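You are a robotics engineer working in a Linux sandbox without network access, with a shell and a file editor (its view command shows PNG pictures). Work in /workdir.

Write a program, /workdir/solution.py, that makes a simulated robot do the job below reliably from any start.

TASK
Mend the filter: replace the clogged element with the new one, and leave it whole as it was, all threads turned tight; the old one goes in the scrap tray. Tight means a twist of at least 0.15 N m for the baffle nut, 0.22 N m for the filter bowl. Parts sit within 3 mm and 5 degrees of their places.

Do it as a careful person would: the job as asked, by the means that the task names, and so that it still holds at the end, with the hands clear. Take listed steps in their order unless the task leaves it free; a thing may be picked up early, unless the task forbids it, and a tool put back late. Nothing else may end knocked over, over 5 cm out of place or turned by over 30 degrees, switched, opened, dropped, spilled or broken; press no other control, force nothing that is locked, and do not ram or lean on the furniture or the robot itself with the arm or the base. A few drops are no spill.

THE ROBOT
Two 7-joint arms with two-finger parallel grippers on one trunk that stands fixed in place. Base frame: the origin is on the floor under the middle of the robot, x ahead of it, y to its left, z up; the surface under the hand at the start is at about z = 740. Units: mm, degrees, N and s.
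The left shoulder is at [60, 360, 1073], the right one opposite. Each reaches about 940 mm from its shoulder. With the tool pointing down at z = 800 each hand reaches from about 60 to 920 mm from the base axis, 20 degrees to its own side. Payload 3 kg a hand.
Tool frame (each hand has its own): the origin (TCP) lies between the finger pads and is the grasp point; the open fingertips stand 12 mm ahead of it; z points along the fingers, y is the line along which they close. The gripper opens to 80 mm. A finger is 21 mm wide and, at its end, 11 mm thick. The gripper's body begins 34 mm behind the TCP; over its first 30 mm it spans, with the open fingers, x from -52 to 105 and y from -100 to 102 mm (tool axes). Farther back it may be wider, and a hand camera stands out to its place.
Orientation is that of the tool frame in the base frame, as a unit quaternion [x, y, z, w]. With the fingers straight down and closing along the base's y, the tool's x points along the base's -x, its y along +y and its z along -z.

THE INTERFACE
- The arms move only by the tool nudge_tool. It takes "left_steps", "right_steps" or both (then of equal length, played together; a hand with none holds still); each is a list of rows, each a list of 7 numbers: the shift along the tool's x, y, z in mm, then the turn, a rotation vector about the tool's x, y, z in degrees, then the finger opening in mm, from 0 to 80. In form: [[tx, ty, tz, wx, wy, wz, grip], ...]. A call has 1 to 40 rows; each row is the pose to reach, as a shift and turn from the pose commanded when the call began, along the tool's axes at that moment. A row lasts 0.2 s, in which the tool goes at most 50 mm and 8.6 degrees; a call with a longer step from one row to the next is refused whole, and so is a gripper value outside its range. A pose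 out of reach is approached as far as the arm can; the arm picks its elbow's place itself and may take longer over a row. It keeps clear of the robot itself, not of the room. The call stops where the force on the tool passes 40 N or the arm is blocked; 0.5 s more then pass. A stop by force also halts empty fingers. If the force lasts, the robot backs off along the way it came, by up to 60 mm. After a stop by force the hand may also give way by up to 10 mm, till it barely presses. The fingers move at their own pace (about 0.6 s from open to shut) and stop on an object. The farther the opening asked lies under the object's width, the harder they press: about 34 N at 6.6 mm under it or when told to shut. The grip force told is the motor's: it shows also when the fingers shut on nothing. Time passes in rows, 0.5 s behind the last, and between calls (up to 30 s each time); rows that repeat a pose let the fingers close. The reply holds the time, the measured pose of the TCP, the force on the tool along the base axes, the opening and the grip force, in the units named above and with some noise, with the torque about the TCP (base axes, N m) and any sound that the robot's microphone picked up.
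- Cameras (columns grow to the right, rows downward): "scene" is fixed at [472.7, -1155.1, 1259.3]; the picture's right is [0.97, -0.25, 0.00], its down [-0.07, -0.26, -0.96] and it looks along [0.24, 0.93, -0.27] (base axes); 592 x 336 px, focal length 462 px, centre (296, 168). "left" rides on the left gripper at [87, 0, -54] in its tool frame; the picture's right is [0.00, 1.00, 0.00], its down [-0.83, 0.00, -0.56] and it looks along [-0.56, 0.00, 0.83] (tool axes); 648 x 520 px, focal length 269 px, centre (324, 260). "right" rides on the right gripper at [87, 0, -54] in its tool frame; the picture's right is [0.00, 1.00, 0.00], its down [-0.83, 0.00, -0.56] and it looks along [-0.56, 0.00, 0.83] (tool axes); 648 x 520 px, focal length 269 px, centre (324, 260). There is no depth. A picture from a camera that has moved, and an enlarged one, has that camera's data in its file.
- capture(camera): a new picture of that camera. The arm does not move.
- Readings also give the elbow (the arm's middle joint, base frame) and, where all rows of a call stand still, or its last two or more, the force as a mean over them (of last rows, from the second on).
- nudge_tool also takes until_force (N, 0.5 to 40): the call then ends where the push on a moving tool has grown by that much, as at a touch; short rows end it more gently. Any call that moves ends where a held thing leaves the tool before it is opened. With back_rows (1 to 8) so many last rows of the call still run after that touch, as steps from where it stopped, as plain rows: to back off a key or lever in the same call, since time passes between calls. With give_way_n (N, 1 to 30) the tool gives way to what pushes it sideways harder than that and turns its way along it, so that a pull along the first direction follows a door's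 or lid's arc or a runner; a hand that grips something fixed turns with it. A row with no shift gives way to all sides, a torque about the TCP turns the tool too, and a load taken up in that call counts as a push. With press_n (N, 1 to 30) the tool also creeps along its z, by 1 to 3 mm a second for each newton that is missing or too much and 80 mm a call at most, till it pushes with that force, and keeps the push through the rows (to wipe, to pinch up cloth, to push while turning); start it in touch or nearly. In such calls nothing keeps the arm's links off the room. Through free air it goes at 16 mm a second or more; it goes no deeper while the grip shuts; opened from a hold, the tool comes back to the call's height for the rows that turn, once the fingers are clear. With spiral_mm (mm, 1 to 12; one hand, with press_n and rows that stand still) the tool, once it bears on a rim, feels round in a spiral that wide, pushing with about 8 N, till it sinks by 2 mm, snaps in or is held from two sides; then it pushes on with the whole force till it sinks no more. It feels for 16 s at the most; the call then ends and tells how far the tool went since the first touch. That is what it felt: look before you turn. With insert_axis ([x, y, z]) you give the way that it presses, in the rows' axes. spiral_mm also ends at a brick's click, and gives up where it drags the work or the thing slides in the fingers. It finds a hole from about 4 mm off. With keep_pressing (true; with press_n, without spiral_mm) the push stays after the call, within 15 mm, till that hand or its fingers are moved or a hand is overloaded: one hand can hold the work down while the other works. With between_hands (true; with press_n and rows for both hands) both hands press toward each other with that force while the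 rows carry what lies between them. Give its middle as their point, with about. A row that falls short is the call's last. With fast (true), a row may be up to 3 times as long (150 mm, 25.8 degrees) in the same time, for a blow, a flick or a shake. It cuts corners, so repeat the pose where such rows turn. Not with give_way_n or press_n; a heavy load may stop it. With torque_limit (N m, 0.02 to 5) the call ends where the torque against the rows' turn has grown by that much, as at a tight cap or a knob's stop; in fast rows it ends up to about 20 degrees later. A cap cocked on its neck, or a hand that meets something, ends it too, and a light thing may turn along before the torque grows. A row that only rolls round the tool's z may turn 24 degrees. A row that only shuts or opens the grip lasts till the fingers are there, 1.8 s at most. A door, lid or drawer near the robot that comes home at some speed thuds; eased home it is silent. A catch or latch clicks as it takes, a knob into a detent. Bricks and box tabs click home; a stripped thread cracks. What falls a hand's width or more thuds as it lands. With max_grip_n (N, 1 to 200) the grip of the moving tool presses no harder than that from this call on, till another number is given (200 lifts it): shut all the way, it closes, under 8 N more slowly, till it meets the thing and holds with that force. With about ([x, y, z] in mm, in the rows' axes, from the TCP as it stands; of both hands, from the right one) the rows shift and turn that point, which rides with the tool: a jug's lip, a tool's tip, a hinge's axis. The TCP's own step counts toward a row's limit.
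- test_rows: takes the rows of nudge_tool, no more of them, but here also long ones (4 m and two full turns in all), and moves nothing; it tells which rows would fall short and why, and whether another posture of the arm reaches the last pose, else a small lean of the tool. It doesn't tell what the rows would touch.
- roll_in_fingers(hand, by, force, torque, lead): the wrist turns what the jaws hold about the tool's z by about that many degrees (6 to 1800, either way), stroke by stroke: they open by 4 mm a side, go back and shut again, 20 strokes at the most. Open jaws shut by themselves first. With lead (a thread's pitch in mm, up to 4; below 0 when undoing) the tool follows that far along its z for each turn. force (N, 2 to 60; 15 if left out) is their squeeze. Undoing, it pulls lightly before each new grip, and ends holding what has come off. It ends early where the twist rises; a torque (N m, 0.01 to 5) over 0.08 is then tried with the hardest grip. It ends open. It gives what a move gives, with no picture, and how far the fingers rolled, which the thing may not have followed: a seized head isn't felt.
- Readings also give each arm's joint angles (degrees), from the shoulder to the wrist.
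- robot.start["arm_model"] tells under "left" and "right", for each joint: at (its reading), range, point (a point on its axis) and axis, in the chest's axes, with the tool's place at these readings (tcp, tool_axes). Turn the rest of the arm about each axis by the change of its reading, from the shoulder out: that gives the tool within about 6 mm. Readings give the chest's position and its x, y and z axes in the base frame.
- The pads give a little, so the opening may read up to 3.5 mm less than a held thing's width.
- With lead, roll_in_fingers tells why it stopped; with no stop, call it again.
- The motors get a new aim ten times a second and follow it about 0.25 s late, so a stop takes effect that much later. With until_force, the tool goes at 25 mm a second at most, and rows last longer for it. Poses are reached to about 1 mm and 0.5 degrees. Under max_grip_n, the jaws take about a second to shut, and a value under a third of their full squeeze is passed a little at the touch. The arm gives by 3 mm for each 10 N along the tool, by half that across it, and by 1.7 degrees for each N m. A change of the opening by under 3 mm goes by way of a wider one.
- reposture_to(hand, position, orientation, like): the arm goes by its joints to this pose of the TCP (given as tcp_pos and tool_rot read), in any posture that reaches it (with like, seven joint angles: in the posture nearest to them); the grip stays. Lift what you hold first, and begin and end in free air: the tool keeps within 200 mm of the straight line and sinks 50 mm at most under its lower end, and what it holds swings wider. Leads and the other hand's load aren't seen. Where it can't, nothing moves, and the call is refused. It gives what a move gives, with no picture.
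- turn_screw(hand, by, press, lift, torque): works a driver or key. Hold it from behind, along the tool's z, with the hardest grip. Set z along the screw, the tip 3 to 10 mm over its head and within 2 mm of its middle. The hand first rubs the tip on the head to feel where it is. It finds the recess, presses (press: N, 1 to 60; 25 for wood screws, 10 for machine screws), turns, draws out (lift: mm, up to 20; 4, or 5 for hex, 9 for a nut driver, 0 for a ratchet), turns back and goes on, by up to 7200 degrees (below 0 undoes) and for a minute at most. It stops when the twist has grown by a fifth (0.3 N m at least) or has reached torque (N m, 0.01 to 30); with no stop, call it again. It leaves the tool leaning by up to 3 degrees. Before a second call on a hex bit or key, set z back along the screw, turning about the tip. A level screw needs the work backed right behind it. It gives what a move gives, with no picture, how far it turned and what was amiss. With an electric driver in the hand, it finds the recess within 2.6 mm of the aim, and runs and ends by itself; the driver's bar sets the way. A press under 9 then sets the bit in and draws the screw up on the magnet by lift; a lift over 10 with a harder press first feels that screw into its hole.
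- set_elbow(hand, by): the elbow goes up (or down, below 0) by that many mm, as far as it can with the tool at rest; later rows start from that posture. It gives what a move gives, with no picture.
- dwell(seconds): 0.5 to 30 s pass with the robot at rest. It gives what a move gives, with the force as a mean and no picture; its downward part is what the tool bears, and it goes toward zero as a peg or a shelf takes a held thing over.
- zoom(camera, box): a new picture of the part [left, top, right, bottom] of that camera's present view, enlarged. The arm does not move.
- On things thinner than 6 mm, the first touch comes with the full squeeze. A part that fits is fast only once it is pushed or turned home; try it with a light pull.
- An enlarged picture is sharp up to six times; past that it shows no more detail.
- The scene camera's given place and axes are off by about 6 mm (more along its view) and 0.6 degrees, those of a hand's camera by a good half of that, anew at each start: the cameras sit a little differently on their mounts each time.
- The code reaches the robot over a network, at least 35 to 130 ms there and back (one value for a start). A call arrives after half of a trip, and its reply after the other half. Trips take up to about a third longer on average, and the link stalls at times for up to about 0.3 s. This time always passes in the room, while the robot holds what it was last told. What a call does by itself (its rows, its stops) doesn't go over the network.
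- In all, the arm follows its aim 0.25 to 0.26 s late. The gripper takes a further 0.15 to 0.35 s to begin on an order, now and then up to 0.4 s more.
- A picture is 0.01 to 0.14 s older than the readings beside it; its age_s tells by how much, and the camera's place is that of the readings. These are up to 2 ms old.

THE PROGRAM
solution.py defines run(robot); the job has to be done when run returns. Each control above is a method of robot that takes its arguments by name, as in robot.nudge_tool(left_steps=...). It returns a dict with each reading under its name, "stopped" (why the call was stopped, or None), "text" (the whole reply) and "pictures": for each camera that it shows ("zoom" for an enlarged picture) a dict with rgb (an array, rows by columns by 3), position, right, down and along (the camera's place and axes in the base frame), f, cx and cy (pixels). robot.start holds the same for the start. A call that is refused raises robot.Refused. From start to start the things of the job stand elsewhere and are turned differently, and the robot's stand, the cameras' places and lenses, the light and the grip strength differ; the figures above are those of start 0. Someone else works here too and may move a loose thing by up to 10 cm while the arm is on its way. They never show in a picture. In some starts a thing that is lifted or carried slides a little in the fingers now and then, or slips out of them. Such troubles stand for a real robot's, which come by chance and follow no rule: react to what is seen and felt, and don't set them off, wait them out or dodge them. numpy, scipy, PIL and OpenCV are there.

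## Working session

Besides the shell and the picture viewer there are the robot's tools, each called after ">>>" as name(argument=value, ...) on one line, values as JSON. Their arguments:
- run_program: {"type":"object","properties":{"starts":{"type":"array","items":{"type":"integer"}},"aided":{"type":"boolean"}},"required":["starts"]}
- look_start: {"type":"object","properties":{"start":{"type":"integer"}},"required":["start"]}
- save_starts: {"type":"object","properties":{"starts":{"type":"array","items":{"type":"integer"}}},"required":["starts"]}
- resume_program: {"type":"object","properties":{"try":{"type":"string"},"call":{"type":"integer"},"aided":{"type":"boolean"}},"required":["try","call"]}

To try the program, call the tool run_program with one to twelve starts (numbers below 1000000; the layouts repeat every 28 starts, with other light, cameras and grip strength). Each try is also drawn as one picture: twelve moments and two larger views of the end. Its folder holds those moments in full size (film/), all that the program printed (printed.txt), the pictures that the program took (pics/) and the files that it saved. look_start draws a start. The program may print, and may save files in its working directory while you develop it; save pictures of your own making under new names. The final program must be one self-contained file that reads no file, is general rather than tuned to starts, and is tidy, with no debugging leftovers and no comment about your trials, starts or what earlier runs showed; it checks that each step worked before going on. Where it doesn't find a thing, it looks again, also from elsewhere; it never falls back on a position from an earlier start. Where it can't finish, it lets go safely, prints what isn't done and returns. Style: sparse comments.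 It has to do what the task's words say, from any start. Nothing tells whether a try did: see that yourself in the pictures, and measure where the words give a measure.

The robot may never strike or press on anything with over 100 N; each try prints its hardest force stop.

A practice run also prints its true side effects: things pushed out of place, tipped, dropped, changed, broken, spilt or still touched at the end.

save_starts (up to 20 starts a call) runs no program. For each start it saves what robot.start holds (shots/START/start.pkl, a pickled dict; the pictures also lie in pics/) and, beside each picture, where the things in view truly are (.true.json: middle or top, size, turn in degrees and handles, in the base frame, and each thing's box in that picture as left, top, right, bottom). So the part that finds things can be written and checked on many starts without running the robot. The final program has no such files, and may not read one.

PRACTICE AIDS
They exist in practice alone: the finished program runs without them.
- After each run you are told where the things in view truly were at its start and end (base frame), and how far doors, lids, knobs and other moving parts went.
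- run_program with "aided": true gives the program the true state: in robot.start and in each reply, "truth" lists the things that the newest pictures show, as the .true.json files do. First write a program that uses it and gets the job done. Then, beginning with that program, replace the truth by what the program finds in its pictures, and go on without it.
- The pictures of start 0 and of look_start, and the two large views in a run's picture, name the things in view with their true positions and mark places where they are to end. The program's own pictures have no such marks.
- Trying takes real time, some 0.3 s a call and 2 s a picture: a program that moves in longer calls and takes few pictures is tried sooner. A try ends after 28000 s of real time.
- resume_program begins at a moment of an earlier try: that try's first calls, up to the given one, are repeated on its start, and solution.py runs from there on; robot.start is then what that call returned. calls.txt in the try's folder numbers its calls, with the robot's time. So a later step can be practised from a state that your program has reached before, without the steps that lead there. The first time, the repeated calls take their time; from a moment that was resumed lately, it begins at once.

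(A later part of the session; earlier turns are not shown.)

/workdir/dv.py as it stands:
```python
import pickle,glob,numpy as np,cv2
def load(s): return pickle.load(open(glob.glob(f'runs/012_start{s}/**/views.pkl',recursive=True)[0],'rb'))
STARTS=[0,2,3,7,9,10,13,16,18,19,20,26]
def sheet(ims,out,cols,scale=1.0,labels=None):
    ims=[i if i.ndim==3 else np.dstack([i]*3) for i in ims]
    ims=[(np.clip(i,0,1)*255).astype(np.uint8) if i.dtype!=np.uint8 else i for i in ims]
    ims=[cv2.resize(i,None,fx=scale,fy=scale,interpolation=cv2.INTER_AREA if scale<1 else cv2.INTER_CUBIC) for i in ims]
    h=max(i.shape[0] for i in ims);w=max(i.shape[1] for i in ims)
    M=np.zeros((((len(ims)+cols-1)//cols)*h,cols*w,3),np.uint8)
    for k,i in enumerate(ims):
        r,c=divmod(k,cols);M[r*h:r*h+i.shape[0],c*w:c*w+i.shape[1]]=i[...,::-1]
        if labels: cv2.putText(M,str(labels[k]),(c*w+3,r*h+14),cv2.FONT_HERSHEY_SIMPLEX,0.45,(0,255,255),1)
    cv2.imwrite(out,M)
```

```bash
cd /workdir && cat src/e_job.py && cat dev.py && cat /tmp/sv.py /tmp/t9.py /tmp/common.py
```

```text
# ---------------------------------------------------------------- the job

def tilt_cost(tilt, limit):
    return 0.15 * abs(tilt) + 2 * (tilt / max(limit, 1)) ** 2


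class Job:
    def __init__(self, robot):
        self.robot = robot
        self.arms = [Arm(robot, 'right'), Arm(robot, 'left')]
        self.bench = Bench()
        self.windows = 0.0      # bearing of the guard's windows as found
        self.guard_turn = 0.0   # how far the guard has been turned since
        self.steps = [(f'take off the {part.name}', self.take_off, part) for part in (GUARD, BOWL, NUT)]
        self.steps.append(('put the clogged element in the scrap tray', self.scrap, OLD))
        self.steps += [(f'fit the {part.name}', self.put_on, part) for part in (NEW, NUT, BOWL, GUARD)]

    def do(self):
        self.survey()
        while self.steps:
            title, step, part = self.steps[0]
            self.attempt(title, step, part)
            print(f'Done: {title}.')
            del self.steps[0]

    def attempt(self, title, step, part):
        for count in range(TRIES):
            try:
                if count:
                    self.let_go()
                    self.locate(part)
                return step(part)
            except Retry as trouble:
                print(f'Trouble on the way to {title}: {trouble}.')
        raise Failed(f'{TRIES} tries to {title} failed')

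    # ------------------------------------------------------------ getting about

    def nearest(self, point):
        return min(self.arms, key=lambda arm: norm(arm.shoulder[:2] - point[:2]) + 30 * arm.sign)

    def travel(self, arm, goal):
        """Cross to above a pose, high enough for the hand and its load to pass over everything."""
        points = hand_points(arm.reading('grip_width'))
        if arm.load:
            points = np.vstack([points, *rims(arm.load, arm.grasp)])
        tops, height = swell(self.bench.heights(arm.load), 14), TABLE
        for aim in [arm.aim] + arm.aim.way_to(goal, 10, 5):
            offsets = aim.rot.apply(points)
            height = max(height, np.max(tops[cell_of(aim.p + offsets)] - offsets[:, 2]) + 6)
        if height > arm.aim.p[2] + 1:
            arm.go(arm.aim.at_least(height))
        arm.go(goal.at_least(height), hold=1)

    def lower(self, arm, goal):
        if norm(goal.p - arm.aim.p) > 0.5 and arm.go(goal, step=10, until_force=4):
            if norm(goal.p - arm.aim.p) > 3:
                raise Retry('something is in the way')

    def rest(self, arm):
        home = Aim(np.array([470.0, 400.0 * arm.sign, 1080.0]), 0.0, np.zeros(2))
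        if norm(arm.aim.p - home.p) > 30:
            arm.go(arm.aim.at_least(TABLE + 220))
            self.travel(arm, home)

    def use(self, arm):
        for other in self.arms:
            if other is not arm:
                self.rest(other)

    def let_go(self):
        """Set down whatever is held, and lift both hands clear."""
        for arm in self.arms:
            if arm.load:
                arm.go(arm.aim.moved(30 * UP), step=10)
                self.set_down(arm, self.bench.free_spot(arm.load, arm.shoulder), arm.load.lean_ok)
            if arm.reading('grip_width') > 8 and arm.opening < arm.reading('grip_width'):
                arm.go(opening=arm.reading('grip_width') + GAPE, hold=3)
            arm.go(arm.aim.at_least(TABLE + 200), step=15)
            arm.go(opening=80, hold=2)

    # ------------------------------------------------------------ looking

    def hover(self, arm, point, turn, height):
        """Bring the hand over a point, leaning as far as the reach asks, and take a picture."""
        self.use(arm)
        yaw = arm.middle_yaw(point) - turn * arm.sign
        out = unit((point - arm.shoulder)[:2])
        for lean in range(0, 55, 5):
            aim = Aim(np.array([*(point[:2] - out * np.tan(np.radians(lean)) * (height - point[2])), height]),
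                      yaw, out * lean)
            if arm.strain(aim.p, aim.rot.as_matrix()) < 2 + lean / 8:
                break
        arm.opening = 80.0
        self.travel(arm, aim)
        return arm.view()

    def circle(self, arm, point, radius, height, turns=(-100, 0, 100)):
        """Wide and enlarged pictures of one place from several sides."""
        wide, close = [], []
        for turn in turns:
            wide.append(self.hover(arm, point, turn, height))
            close.append(arm.close_up(wide[-1], point, radius))
        return wide, close

    def overview(self, turn):
        y = -60 if self.bench.filter is None else self.bench.filter[1]
        stations = ((self.arms[1], 680, y + 190), (self.arms[0], 680, y - 370), (self.arms[0], 690, y - 130))
        return [self.hover(arm, np.array([x, y, TABLE]), turn, TABLE + 300) for arm, x, y in stations]

    def survey(self):
        """Find the filter, set the cameras by it, and map the bench."""
        bench = self.bench
        views = [View(self.robot.start['pictures'][arm.side], arm.camera, ABOVE_FINGERS) for arm in self.arms]
        for turn in SIDES:
            views += self.overview(turn)
            found = search(views, GUARD, (560, -450, HEAD), (920, 350, HEAD + 70))
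            found = [pose for pose in found if pose.score > 0.3 and pose.tilt < 12]
            if found:
                break
        else:
            raise Failed('the filter was not found')
        guard, close = standing(GUARD, [*found[0].mid[:2], HEAD]), []
        main = self.nearest(guard.mid)
        for arm in sorted(self.arms, key=lambda arm: arm is main):
            wide, enlarged = self.circle(arm, guard.mid, 68, TABLE + 210)
            views, close = views + wide, close + enlarged
        place, used = calibrate(close, guard)
        if used < 4:
            raise Failed('the filter could not be measured')
        for view in views + close:
            view.aim()
        bench.filter = place[:2]
        bench.poses = {part: bench.seated(part) for part in (OLD, NUT, BOWL, GUARD)}
        self.windows = window_turn(close, bench.poses[GUARD])
        bench.survey(views)
        bench.tray = find_tray(views)
        bench.poses[NEW] = self.hunt(NEW, views)
        bench.survey(views)

    def examine(self, part, point, spread):
        """Look closely at one place; gives the part's pose if it is there."""
        arm, size = self.nearest(point), part.length / 2 + part.radius + spread
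        wide, close = self.circle(arm, point, size, max(TABLE + 170, point[2] + part.length / 2 + 70))
        low, high = np.maximum(point - size, [0, -9999, TABLE]), point + size
        found = search(close if spread < 50 else wide, part, low, high)
        pose = settle(close, part, found[0]) if found else None
        return (pose if pose and pose.score > part.sure else None), wide

    def hunt(self, part, views):
        """Search the whole bench, from more sides if need be."""
        refuted = []
        for turn in (*SIDES, None):
            for guess in search(views, part, (540, -560, TABLE), (980, 400, TABLE + 20 + part.length))[:3]:
                if guess.score > 0.3 and all(norm(guess.mid - point) > 20 for point in refuted):
                    pose, wide = self.examine(part, guess.mid, 15)
                    views += wide
                    if pose:
                        return pose
                    refuted.append(guess.mid)
            if turn is not None:
                views += self.overview(turn)
        raise Failed(f'the {part.name} was not found')

    def locate(self, part):
        """Find a part that may no longer be where it was."""
        pose, views = self.examine(part, self.bench.poses[part].mid, 15)
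        self.bench.poses[part] = pose or self.hunt(part, views)

    def confirm(self, arm, part, pose):
        """The pose of a part under the hand, if it is still about the same."""
        close = [arm.close_up(arm.view(), pose.mid, part.length / 2 + part.radius + 10)]
        seen = fit(close, part, pose, 3 * np.eye(3)[:2])
        if seen.score < part.sure - 0.15 or norm(seen.mid - pose.mid) > 9:
            raise Retry(f'the {part.name} is not where it was')
        if part is GUARD and pose.tilt < 9:
            self.guard_turn += wrap(window_turn(close, seen) - self.windows - self.guard_turn, 60)
        return seen

    # ------------------------------------------------------------ choosing how to hold things

    def holds(self, arm, part, pose, pitches, mid=None, turns=range(0, 360, 15)):
        """Tool places, frames and costs for holding a part that has this pose, by turn and pitch."""
        frame = frames(pose.axis, pitches, turns)
        if mid is None:
            p = np.broadcast_to(pose.at(part, part.hold), frame.shape[:-1]).copy()
            tips = 12 * abs(frame[..., 2, 2]) + 10.5 * abs(frame[..., 2, 0])
            p[..., 2] = np.maximum(p[..., 2], pose.mid[2] - pose.drop(part) + tips + 2.5)
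        else:
            p = pose.mid - frame @ mid
        cost = arm.strain(p, frame) + np.where(abs(frame[..., 2, 1]) < 0.3, 0, np.inf)
        able = np.isfinite(cost)
        points = p[able][:, None] + hand_points(min(part.width + GAPE, 80)) @ np.swapaxes(frame[able], 1, 2)
        cost[able] += self.bench.crowding(points, part, pose)
        cost[able] += 0.5 * self.bench.crowding(points - 0.5 * STANDOFF * frame[able][:, None, :, 2], part, pose)
        return p, frame, cost

    def first_reachable(self, options):
        for cost, arm, p, frame, *rest in sorted(options, key=lambda option: option[0])[:25]:
            self.use(arm)
            if np.isfinite(cost) and arm.can_reach(arm.aim_of(p, frame)):
                return arm, arm.aim_of(p, frame), *rest
        raise Failed('there is no way to reach a part or its place')

    def plan(self, part, goal, tilt_ok):
        """Arm and grip to take a part to its goal, or else to a free spot where it can be taken anew."""
        pose, options = self.bench.poses[part], []
        ends = [pose] + [Pose(pose.mid, -pose.axis)] * (part.either_way and pose.tilt > 60)
        screwed = part.pitch and self.bench.on_filter(part)
        for arm in self.arms:
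            spot = self.bench.free_spot(part, arm.shoulder)
            for target, tilt, detour in ((goal, tilt_ok, 0), (spot, part.lean_ok, 20 * (goal is not None))):
                if target is None:
                    continue
                placing = self.holds(arm, part, target, PITCHES)[2].min(axis=0)
                left = abs(PITCHES[:, None] - PITCHES)
                placing = np.where(left <= tilt, placing + tilt_cost(left, tilt), np.inf).min(axis=1) + 0.1 * abs(PITCHES) + detour
                placing[abs(PITCHES) > (0 if screwed else 30 if tilt == 0 else 180)] = np.inf
                for end in ends:
                    p, frame, cost = self.holds(arm, part, end, PITCHES)
                    cost = cost + placing + 1.0 * (arm is not self.nearest(self.bench.filter))
                    for i in zip(*np.unravel_index(np.argsort(cost, axis=None)[:25], cost.shape)):
                        swing = 0.004 * abs(arm.aim_of(p[i], frame[i]).yaw - arm.aim.yaw)
                        options.append((cost[i] + swing, arm, p[i], frame[i], end, target))
        return self.first_reachable(options)

    def delivery(self, arm, target, tilt_ok, turns=range(0, 360, 15)):
        """The tool pose that brings the load to a target, upright within tilt_ok."""
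        pitch = np.degrees(np.arctan2(arm.grasp.axis[0], -arm.grasp.axis[2]))
        tilts = np.arange(-(tilt_ok // 3), tilt_ok // 3 + 1) * 3.0
        p, frame, cost = self.holds(arm, arm.load, target, pitch + tilts, arm.grasp.mid, turns)
        options = [(cost[i] + tilt_cost(tilts[i[1]], tilt_ok) + 0.01 * abs(arm.aim_of(p[i], frame[i]).yaw - arm.aim.yaw),
                    arm, p[i], frame[i]) for i in np.ndindex(cost.shape)]
        return self.first_reachable(options)[1]

    # ------------------------------------------------------------ handling

    def pick(self, part, goal=None, tilt_ok=0):
        """Take hold of a part and lift it. Gives the arm and the target that the grip was chosen for."""
        arm, aim, pose, target = self.plan(part, goal, tilt_ok)
        fitted = self.bench.on_filter(part)
        arm.opening = min(part.width + GAPE, 80.0)
        self.travel(arm, aim.back(STANDOFF))
        self.lower(arm, aim.back(STANDOFF))
        seen = self.confirm(arm, part, pose)
        if not fitted or norm(seen.mid - pose.mid) > 3:
            aim, pose = aim.moved(seen.mid - pose.mid), Pose(seen.mid, pose.axis)
        self.bench.poses[part] = pose
        arm.go(aim.back(STANDOFF - 15), step=15)
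        self.lower(arm, aim)
        arm.close_on(part, pose)
        if part.pitch and fitted:
            self.unscrew(arm, part)
        if part is GUARD:
            self.guard_turn -= arm.aim.yaw
        arm.go(arm.aim.moved(15 * UP), step=4)
        return arm, target

    def set_down(self, arm, target, tilt_ok):
        part, aim = arm.load, self.delivery(arm, target, tilt_ok)
        self.travel(arm, aim.moved(22 * UP))
        if not arm.go(aim.moved(-14 * UP), step=5, until_force=3):
            raise Retry(f'the {part.name} met nothing to stand on')
        landed = arm.load_pose()
        if landed.mid[2] - landed.drop(part) > target.at(part, 0)[2] + 16:
            raise Retry(f'something lies where the {part.name} is to stand')
        self.bench.poses[part] = standing(part, [*landed.at(part, 0)[:2], target.at(part, 0)[2]])
        self.withdraw(arm)
        self.bench.poses[part] = self.confirm(arm, part, self.bench.poses[part])

    def withdraw(self, arm):
        if arm.load is GUARD:
            self.guard_turn += arm.aim.yaw
        if arm.load:
            arm.release()
        arm.go(arm.aim.moved(10 * UP), step=5)
        arm.go(arm.aim.back(STANDOFF - 5), step=20, hold=1)

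    def fetch(self, part, goal, tilt_ok):
        """Pick a part up in a grip that suits its goal, standing it up or bringing it nearer first if need be."""
        for _ in range(3):
            arm, target = self.pick(part, goal, tilt_ok)
            if target is goal:
                return arm
            self.set_down(arm, target, part.lean_ok)
        raise Retry(f'no grip on the {part.name} suits its place')

    def unscrew(self, arm, part):
        grasp, arm.load = arm.grasp, None
        for _ in range(6):
            reply = arm.roll(by=-1440, force=30, lead=-part.pitch)
            if 'come off' in (reply['stopped'] or ''):
                arm.load, arm.grasp = part, grasp
                arm.go(opening=0, max_grip_n=part.squeeze)
                return
            if reply['stopped']:
                break
            self.centre(arm, arm.aim.p[2])
        raise Retry(f'the {part.name} did not come off its thread ({reply["stopped"]})')

    def centre(self, arm, height, yaw=None):
        arm.go(Aim(np.array([*self.bench.filter, height]), arm.aim.yaw if yaw is None else yaw, np.zeros(2)), step=5, hold=1)

    def screw_on(self, arm, part):
        turned = 0.0
        for _ in range(6):
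            reply = arm.roll(by=1800, force=15, lead=part.pitch, torque=1.5 * part.tight)
            turned += abs(reply['fingers rolled'])
            if reply['stopped']:
                break
            self.centre(arm, arm.aim.p[2])
        if 'twist' not in (reply['stopped'] or '') or turned < 0.7 * 360 * part.turns:
            raise Retry(f'the {part.name} did not run home: {turned:.0f} degrees ({reply["stopped"]})')

    def tighten(self, arm, part):
        """Twist with the hardest grip till the wrist reads well over the torque asked for."""
        self.centre(arm, TABLE + part.seat + part.hold, arm.middle_yaw(arm.aim.p) + 40)
        rest = arm.twist()
        arm.go(opening=0, hold=6, max_grip_n=200)
        twist = best = 0.0
        for _ in range(14):
            turn = (0.5 if twist > 0.1 else 1.0) * 2 / part.pitch ** 2 * 2
            arm.go(replace(arm.aim, yaw=arm.aim.yaw - turn), turn=1, hold=1, torque_limit=2)
            twist = arm.twist() - rest
            best = max(best, twist)
            if twist > 1.55 * part.tight:
                break
        arm.go(opening=part.width + GAPE, hold=3)
        if best < 1.15 * part.tight:
            raise Retry(f'the {part.name} bore only {best:.2f} N m')
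        print(f'The {part.name} is tightened to {best:.2f} N m.')

    # ------------------------------------------------------------ the steps

    def take_off(self, part):
        arm, spot = self.pick(part)
        self.set_down(arm, spot, part.lean_ok)

    def look_for_tray(self):
        for turn in SIDES:
            if self.bench.tray is None:
                views = self.overview(turn)
            else:
                views = [self.hover(self.nearest(self.bench.tray), self.bench.tray, turn, TABLE + 250)]
            self.bench.tray = find_tray(views)
            if self.bench.tray is not None:
                return
        raise Failed('the scrap tray was not found')

    def scrap(self, part):
        if self.bench.tray is None:
            self.look_for_tray()
        arm = self.fetch(part, standing(part, self.bench.tray), 30)
        self.set_down(arm, standing(part, self.bench.tray), 30)

    def put_on(self, part):
        bench, seat = self.bench, self.bench.seated(part)
        arm = self.fetch(part, seat, 0)
        turns = np.arange(0, 360, 60) - self.guard_turn if part is GUARD else range(0, 360, 15)
        aim = self.delivery(arm, seat, 0, turns)
        over = bench.heights(part)[distance_to(bench.filter) < 20].max() + 12 - seat.at(part, 0)[2]
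        self.travel(arm, aim.moved(over * UP))
        self.before_seating(arm, part)
        arm.go(aim.moved(-6 * UP), step=4, until_force=4)
        rise = part.pitch * part.turns
        if part.pitch or arm.aim.p[2] > aim.p[2] + 2:
            arm.go(hold=3, press_n=10, spiral_mm=5, insert_axis=arm.aim.rot.inv().apply(-UP).tolist())
        bench.poses[part] = Pose(np.array([*bench.filter, arm.load_pose().mid[2]]), UP)
        if arm.aim.p[2] > aim.p[2] + rise + 3.5:
            raise Retry(f'the {part.name} did not sink into place')
        if part.pitch:
            arm.release()
            self.centre(arm, TABLE + part.seat + part.hold + rise)
            self.screw_on(arm, part)
            self.tighten(arm, part)
        bench.poses[part] = seat
        self.withdraw(arm)
        self.confirm(arm, part, seat)

    def before_seating(self, arm, part):
        pass


def run(robot):
    job = Job(robot)
    try:
        job.do()
    except (Failed, Retry, robot.Refused) as trouble:
        print(f'Stopped: {trouble}. Not done: {"; ".join(title for title, _, _ in job.steps)}.')
    try:
        job.let_go()
        for arm in job.arms:
            job.rest(arm)
    except (Failed, Retry, robot.Refused) as trouble:
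        print(f'The hands could not be cleared: {trouble}.')


# ================= development harness
import pickle, traceback, time as _time
np.set_printoptions(precision=1, suppress=True, linewidth=220)
NAMES = {p.name: p for p in (GUARD, BOWL, NUT, OLD, NEW)}
class Spy:
    def __init__(s, r):
        s.r, s.start, s.Refused = r, r.start, r.Refused
        s.T = {}; s.fresh = {}; s.clock = 0; s.note(r.start)
    def note(s, rep):
        s.clock = rep.get('clock', s.clock)
        if rep.get('pictures') and rep.get('truth') is not None:
            s.fresh = {t['name']: t for t in rep['truth']}; s.T.update(s.fresh)
    def __getattr__(s, name):
        f = getattr(s.r, name)
        def call(**kw):
            rep = f(**kw); s.note(rep)
            ex = [l for l in rep['text'].split('\n') if l.startswith(('heard', 'fingers rolled', 'the right tool', 'the left tool'))]
            if name == 'test_rows':
                if 'every row is in reach' not in rep: print('   test:', rep['text'][:160])
            elif rep.get('stopped') or ex:
                side = kw.get('hand') or ('left' if 'left_steps' in kw else 'right')
                print(f"   t{s.clock:.0f} {side[0]} {rep.get(side+'_tcp_pos')} w{rep.get(side+'_grip_width')}", (rep['stopped'] or '').split(';')[0].replace('the force on the tool changed by as much as was asked','touch').replace('stopped in ','')[:130], ex or '')
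            return rep
        return call
SPY = None; SAVED = []; TAG = ['']
def tp(name):
    t = SPY.fresh.get(name) or SPY.T.get(name)
    return 'T?' if not t else f"T{[int(x) for x in t['centre']]} t{t['tilt']} y{t['yaw']:.0f}" + ('' if name in SPY.fresh else '(old)')
def fmt(p): return 'None' if p is None else f'{p.mid} t{p.tilt:.0f} s{p.score:.2f}'
_vinit = View.__init__
def vinit(self, pic, camera, rows=None, level=None):
    _vinit(self, pic, camera, rows, level)
    if SAVE and TAG[0]:
        SAVED.append(dict(tag=TAG[0], pic={**pic, 'rgb': cv2.imencode('.png', pic['rgb'])[1]}, rows=rows, level=level, cam=(camera.cast, camera.shift, camera.turn), truth=dict(SPY.fresh), clock=SPY.clock,
                          arms={a.side: (a.aim.p, a.aim.rot.as_matrix(), a.reading('grip_width'), a.grasp and (a.grasp.mid, a.grasp.axis)) for a in JOB[0].arms}))
View.__init__ = vinit
JOB = []
def hook(name, before=None, after=None):
    f = getattr(Job, name)
    def g(self, *a, **k):
        old = TAG[0]
        if before: before(self, *a)
        try:
            out = f(self, *a, **k)
        finally:
            TAG[0] = old
        return (after(self, out, *a) or out) if after else out
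    setattr(Job, name, g)
def tag(t): TAG[0] = t
def a_survey(self, out):
    print(f't{SPY.clock:.0f} filter', self.bench.filter, tp('bowl guard'), 'win %.1f' % self.windows, 'tray', self.bench.tray, tp('scrap tray'), 'new', fmt(self.bench.poses[NEW]), tp('new element'))
    if SAVE: np.save('map.npy', self.bench.heights())
hook('survey', None, a_survey)
hook('examine', lambda s, part, *a: tag('examine ' + part.name), lambda s, out, part, p, sp: print(f'  t{SPY.clock:.0f} examine', part.name, p, '->', fmt(out[0]), tp(part.name)))
def a_plan(self, out, part, goal, tilt):
    arm, aim, pose, target = out
    print(f'  t{SPY.clock:.0f} plan', part.name, arm.side, aim.p, 'yaw %.0f' % aim.yaw, aim.lean, '->', target.mid, 'goal' if target is goal else 'spot')
hook('plan', None, a_plan)
hook('delivery', None, lambda s, aim, arm, *a: print(f'  t{SPY.clock:.0f} deliver', aim.p, 'yaw %.0f' % aim.yaw, aim.lean))
_fit = fit; LAST = [None]
def fit(*a, **k):
    LAST[0] = _fit(*a, **k); return LAST[0]
_confirm = Job.confirm
def confirm(self, arm, part, pose):
    tag('confirm ' + part.name)
    try:
        return _confirm(self, arm, part, pose)
    except Retry:
        t = SPY.fresh.get(part.name)
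        if CHEAT and t and norm(np.array(t['centre']) - pose.mid) < 8 and abs(t['tilt'] - pose.tilt) < 9:
            print('  (cheat)'); return Pose(np.array([*t['centre'][:2], pose.mid[2]]), pose.axis)
        raise
    finally:
        tag(''); print(f'  t{SPY.clock:.0f} confirm', part.name, pose.mid, '->', fmt(LAST[0]), tp(part.name), 'turn %.0f' % self.guard_turn if part is GUARD else '')
Job.confirm = confirm
SCENE = Camera()
def before_seating(self, arm, part):
    tag('hand ' + part.name)
    lp = arm.load_pose(); arm.close_up(arm.view(), lp.mid, part.length / 2 + part.radius + 10)
    print(f'  t{SPY.clock:.0f} in hand', fmt(lp), tp(part.name), 'w', arm.reading('grip_width'))
    sc = View(SPY.start['pictures']['scene'], SCENE); u, v = sc.project(lp.mid)[0]
    View(SPY.zoom(camera='scene', box=[int(u - 53), int(v - 30), int(u + 53), int(v + 30)])['pictures']['zoom'], SCENE)
    tag('')
if hasattr(Job, 'before_seating'): Job.before_seating = before_seating
_init = Job.__init__
def init(self, robot):
    _init(self, robot); JOB.append(self)
Job.__init__ = init
_run = run
def run(robot):
    global SPY
    SPY = Spy(robot)
    try:
        _run(SPY)
    except Exception:
        print(traceback.format_exc())
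    print('END t', SPY.clock, 'cpu', _time.process_time())
    if SAVE: pickle.dump(SAVED, open('views.pkl', 'wb'))
SAVE = True; CHEAT = True
import sys,time,pickle,glob; sys.path.insert(0,'/workdir')
from dv import sheet
from vis import *
np.set_printoptions(precision=1,suppress=True,linewidth=220)
PARTS={p.name:p for p in (GUARD,BOWL,NUT,OLD,NEW)}
def saved(run):
    return pickle.load(open(glob.glob(f'/workdir/runs/{run}/**/views.pkl',recursive=True)[0],'rb'))
def mk(d):
    c=Camera(); c.cast,c.shift,c.turn=d['cam']; pic=dict(d['pic']); pic['rgb']=cv2.imdecode(pic['rgb'],1)
    v=View(pic,c,d['rows'],d['level']); v.rgb=pic['rgb']; v.d=d; return v
def draw(img,view,part,pose,col):
    a=unit(np.cross(pose.axis,[0.6,0.7,0.39]));b=np.cross(pose.axis,a)
    t=np.linspace(0,2*np.pi,48)
    for _,r,z0,z1 in part.look:
        P=np.vstack([pose.at(part,z)+r*(np.outer(np.cos(t),a)+np.outer(np.sin(t),b)) for z in (z0,z1)])
        h=cv2.convexHull((view.project(P)[0]*16).astype(np.int32))
        cv2.polylines(img,[h],True,col,1,cv2.LINE_AA,4)
    return img
from sv import *
ims=[];lab=[]
for run in sys.argv[2:]:
  D=[d for d in saved(run) if d['level'] is not None and d['tag'].split(' ',1)[1]==sys.argv[1] and d['tag'].startswith('confirm')]
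  part=PARTS[sys.argv[1]]
  a=[];b=[]
  for d in D[:4]:
    v=mk(d); t=d['truth'][part.name]; p=fit([v],part,Pose(np.array(t['centre']),UP),3*np.eye(3)[:2])
    a.append(draw(v.rgb.copy(),v,part,p,(255,255,0))); cols=[c[0] for c in part.look]
    b.append(np.dstack([v.mask(cols[0]),v.mask(cols[-1]),v.mask(cols[len(cols)//2])])); lab.append('%.2f'%p.score)
  ims+=a+b; lab+=['']*len(b)
sheet(ims,'/tmp/o.png',len(a),0.62,lab)
import sys,time; sys.path.insert(0,'/workdir')
from dv import *
from vis import *
np.set_printoptions(precision=2,suppress=True,linewidth=220)
def prep(s):
    V=load(s); T={}
    for x in V:
        for t in x[3]: T[t['name']]=t
    F=np.array(T['bowl guard']['centre'])
    cams={k:Camera() for k in('scene','left','right')}
    views={}
    for tag,side,pic,tr,_ in V:
        views[tag+side[0]]=v=View(pic,cams[side],rows=None if 'z' in tag or side=='scene' else 332); v.rgb=pic['rgb']
    zs=[v for k,v in views.items() if 'z' in k]
    P,n=calibrate(zs,Pose(F+[3,-3,0],UP))
    for v in views.values(): v.aim()
    return T,P,views,[v for k,v in views.items() if 'z' not in k and k!='starts']
```

```bash
cd /workdir && ls runs | tail -12; cut -c1-190 runs/014_start1/printed.txt | head -120
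```

```text
012_start19
012_start2
012_start20
012_start26
012_start3
012_start7
012_start9
013_start26
014_start0
014_start1
014_start13
014_start7
  t76 examine new element [701.1  -3.5 758.3] -> [701.6  -3.1 758. ] t0 s0.59 T[701, -2, 758] t0 y-149
t76 filter [730.1 -90.5] T[730, -90, 834] t0 y-90 win 0.0 tray [830.  99. 744.] T[830, 100, 755] t0 y-90 new [701.6  -3.1 758. ] t0 s0.59 T[701, -2, 758] t0 y-149
  t76 plan bowl guard right [730.1 -90.5 868. ] yaw 165 [0. 0.] -> [ 676. -248.  778.] spot
  t84 confirm bowl guard [730.1 -90.5 834. ] -> [729.9 -90.3 834. ] t0 s0.61 T[730, -90, 834] t0 y-90 turn -2
   t92 r [730.6, -90.4, 882.6] w55.0  ['heard: pop']
  t92 deliver [ 676.6 -248.4  812.6] yaw 150 [0. 0.]
   t104 r [676.7, -247.8, 813.7] w55.0 row 38 (right hand): touch 
  t109 confirm bowl guard [ 676.2 -247.3  778. ] -> [ 675.5 -246.3  778. ] t0 s0.82 T[675, -247, 778] t0 y-105 turn -17
Done: take off the bowl guard.
  t109 plan filter bowl right [730.1 -90.5 867. ] yaw 150 [0. 0.] -> [592.  76. 791.] spot
  (cheat)
  t114 confirm filter bowl [730.1 -90.5 847. ] -> [731.1 -89.7 847. ] t0 s0.29 T[730, -90, 847] t0 y-90 
   t193 r [729.8, -90.1, 872.3] w71.0  ['fingers rolled: -801.0']
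   t227 r [730.1, -88.8, 878.9] w46.9 it has come off its thread and is still held ['fingers rolled: -360.0']
  t230 deliver [592.1  76.  811.4] yaw 180 [ 0.1 -0. ]
   t241 r [592.9, 75.7, 811.8] w47.1 row 30 (right hand): touch 
  (cheat)
  t245 confirm filter bowl [592.8  75.6 791. ] -> [592.3  75.9 791. ] t0 s0.31 T[591, 75, 791] t0 y-59 
Done: take off the filter bowl.
  t245 plan baffle nut right [730.1 -90.5 860. ] yaw 165 [0. 0.] -> [ 590.  -142.   749.5] spot
  t250 confirm baffle nut [730.1 -90.5 851.5] -> [730.4 -89.6 851.5] t0 s0.55 T[730, -90, 852] t0 y-90 
   t330 r [730.6, -91.1, 864.3] w32.7  ['fingers rolled: -970.0']
   t405 r [729.9, -90.6, 867.6] w31.5  ['fingers rolled: -900.0']
   t437 r [730.4, -88.5, 872.2] w19.7 it has come off its thread and is still held ['fingers rolled: -360.0']
  t439 deliver [ 590.5 -142.1  758.6] yaw 165 [ 5.6 -1.5]
   t450 r [591.3, -142.7, 762.2] w19.8 row 30 (right hand): touch 
  t454 confirm baffle nut [ 591.8 -142.9  749.5] -> [ 591.6 -142.8  749.5] t0 s0.62 T[591, -143, 749] t0 y-82 
Done: take off the baffle nut.
  t463 plan clogged element left [730.1 -90.5 833. ] yaw -0 [20.  0.] -> [830.  99. 762.] goal
  t468 confirm clogged element [730.1 -90.5 824. ] -> [732.1 -91.  824. ] t0 s0.48 T[730, -90, 824] t0 y-90 
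  t478 deliver [829.6  99.  770.8] yaw 0 [20.1  0. ]
   t488 l [828.4, 97.0, 770.0] w26.7 row 29 (left hand): touch 
  t492 confirm clogged element [828.9  97.  762. ] -> [831.9  97.2 762. ] t0 s0.54 T[830, 98, 762] t0 y-90 
Done: put the clogged element in the scrap tray.
  t498 plan new element right [701.6  -3.1 767. ] yaw 90 [-0. -5.] -> [730.1 -90.5 824. ] goal
  t503 confirm new element [701.6  -3.1 758. ] -> [711.7  21.8 758. ] t0 s0.09 T[710, 50, 758] t0 y-148 
Trouble on the way to fit the new element: the new element is not where it was.
  t522 examine new element [701.6  -3.1 758. ] -> None T[710, 50, 758] t0 y-148
  t541 examine new element [711.8  50.  754.8] -> [710.4  48.4 758. ] t0 s0.62 T[710, 50, 758] t0 y-148
  t541 plan new element right [710.4  48.4 767. ] yaw 150 [ 4.3 -2.5] -> [730.1 -90.5 824. ] goal
  t547 confirm new element [710.4  48.4 758. ] -> [711.6  49.7 758. ] t0 s0.92 T[710, 50, 758] t0 y-148 
  t555 deliver [729.7 -90.3 832.9] yaw 150 [ 4.4 -2.6]
  t559 in hand [729.8 -90.2 893.3] t0 s0.00 T[730, -91, 894] t0 y-147 w 25.1
   t564 r [731.4, -91.2, 833.1] w25.0 row 19 (right hand): touch 
  t568 confirm new element [730.1 -90.5 824. ] -> [731.3 -91.2 824. ] t0 s0.60 T[730, -91, 824] t0 y-146 
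Done: fit the new element.
  t568 plan baffle nut right [ 591.6 -142.8  758. ] yaw 150 [ 8.7 -5. ] -> [730.1 -90.5 851.5] goal
  t576 confirm baffle nut [ 591.6 -142.8  749.5] -> [ 593.2 -144.   749.5] t0 s0.64 T[591, -143, 749] t0 y-82 
  t584 deliver [730.  -90.4 859.8] yaw 150 [ 8.6 -5. ]
  t588 in hand [730.7 -90.6 885. ] t0 s0.00 T[729, -89, 885] t0 y-83 w 21.1
   t591 r [729.1, -89.8, 870.9] w21.1 row 8 (right hand): touch 
   t598 r [728.7, -89.1, 865.0] w20.1 row 4 (right hand): it sank and bears again, or is held from two sides ['the right tool went since the first touch: [-1.3, 0.7, -1.0]']
   t666 r [730.0, -90.3, 863.4] w31.9  ['fingers rolled: 1140.0']
   t728 r [729.5, -90.0, 862.5] w31.9  ['fingers rolled: 900.0']
   t754 r [729.5, -90.2, 861.8] w32.1 the twist at the wrist rose to the torque asked for ['fingers rolled: 125.0']
The baffle nut is tightened to 0.36 N m.
  t829 confirm baffle nut [730.1 -90.5 851.5] -> [731.  -91.7 851.5] t0 s0.57 T[730, -90, 852] t0 y-112 
Done: fit the baffle nut.
  t829 plan filter bowl right [591.  75. 811.] yaw 90 [0. 0.] -> [730.1 -90.5 847. ] goal
  (cheat)
  t834 confirm filter bowl [591.  75. 791.] -> [591.9  73.8 791. ] t0 s0.37 T[591, 75, 791] t0 y-59 
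  t842 deliver [730.1 -90.8 867.4] yaw 90 [0. 0.]
  t847 in hand [729.5 -89.9 931.5] t0 s0.00 T[729, -90, 930] t0 y-55 w 47.0
   t853 r [729.3, -90.1, 874.1] w47.0 row 21 (right hand): touch 
   t863 r [729.3, -90.1, 873.8] w47.0 row 4 (right hand): it sank and bears again, or is held from two sides ['the right tool went since the first touch: [0.0, 0.1, -0.4]']
   t938 r [730.6, -89.6, 868.9] w70.8  ['fingers rolled: 1080.0']
   t963 r [730.5, -89.9, 868.9] w69.6 the twist at the wrist rose to the torque asked for ['fingers rolled: 1.0']
The filter bowl is tightened to 0.40 N m.
  (cheat)
  t986 confirm filter bowl [730.1 -90.5 847. ] -> [731.8 -91.1 847. ] t0 s0.31 T[730, -90, 848] t0 y-55 
Done: fit the filter bowl.
  t986 plan bowl guard right [ 675.5 -246.3  812. ] yaw 105 [0. 0.] -> [730.1 -90.5 834. ] goal
  t992 confirm bowl guard [ 675.5 -246.3  778. ] -> [ 675.  -249.6  778. ] t0 s0.84 T[675, -247, 778] t0 y-105 turn -16
  t1000 deliver [729.8 -90.1 868.2] yaw 121 [ 0. -0.]
  t1004 in hand [730.  -90.6 956.8] t0 s0.00 T[729, -89, 957] t1 y-88 w 56.4
   t1012 r [730.8, -90.7, 868.8] w56.4 row 33 (right hand): touch ['heard: snap']
  t1016 confirm bowl guard [730.1 -90.5 834. ] -> [730.8 -90.7 834. ] t0 s0.73 T[730, -90, 834] t0 y-88 turn 1
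Done: fit the bowl guard.
END t 1027.2 cpu 38.981116731
```

```bash
cd /workdir && cut -c1-190 runs/014_start13/printed.txt | head; cat runs/014_start13/calls.txt | cut -c1-260 | head -20; ls runs/014_start13; cut -c1-190 runs/014_start7/printed.txt | head -20; nproc; free -g
```

```text
Stopped: the left arm did not arrive (None). Not done: take off the bowl guard; take off the filter bowl; take off the baffle nut; put the clogged element in the scrap tray; fit the new elem
END t 12.9 cpu 1.13036483
1 0.9 s nudge_tool
2 2.5 s nudge_tool
3 4.4 s nudge_tool
4 4.4 s capture
5 5.2 s nudge_tool
6 7.8 s nudge_tool
7 9.1 s nudge_tool
8 9.9 s nudge_tool
9 11.0 s nudge_tool
10 11.8 s nudge_tool
11 12.9 s nudge_tool
calls.txt
film
film.png
pics
printed.txt
solution.py
views.pkl
  t72 examine new element [ 906.8 -215.3  758.4] -> None T[907, -214, 758] t0 y-90
Stopped: the new element was not found. Not done: take off the bowl guard; take off the filter bowl; take off the baffle nut; put the clogged element in the scrap tray; fit the new element; 
END t 213.7 cpu 72.853285307
2
               total        used        free      shared  buff/cache   available
Mem:               3           0           3           0           0           3
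Swap:              0           0           0
```

```bash
cd /tmp && python3 t9.py "filter bowl" 014_start1 && cp o.png o1.png && python3 t9.py "baffle nut" 014_start1 && cp o.png o2.png; cat /workdir/dv.py
```

```text
import pickle,glob,numpy as np,cv2
def load(s): return pickle.load(open(glob.glob(f'runs/012_start{s}/**/views.pkl',recursive=True)[0],'rb'))
STARTS=[0,2,3,7,9,10,13,16,18,19,20,26]
def sheet(ims,out,cols,scale=1.0,labels=None):
    ims=[i if i.ndim==3 else np.dstack([i]*3) for i in ims]
    ims=[(np.clip(i,0,1)*255).astype(np.uint8) if i.dtype!=np.uint8 else i for i in ims]
    ims=[cv2.resize(i,None,fx=scale,fy=scale,interpolation=cv2.INTER_AREA if scale<1 else cv2.INTER_CUBIC) for i in ims]
    h=max(i.shape[0] for i in ims);w=max(i.shape[1] for i in ims)
    M=np.zeros((((len(ims)+cols-1)//cols)*h,cols*w,3),np.uint8)
    for k,i in enumerate(ims):
        r,c=divmod(k,cols);M[r*h:r*h+i.shape[0],c*w:c*w+i.shape[1]]=i[...,::-1]
        if labels: cv2.putText(M,str(labels[k]),(c*w+3,r*h+14),cv2.FONT_HERSHEY_SIMPLEX,0.45,(0,255,255),1)
    cv2.imwrite(out,M)
```

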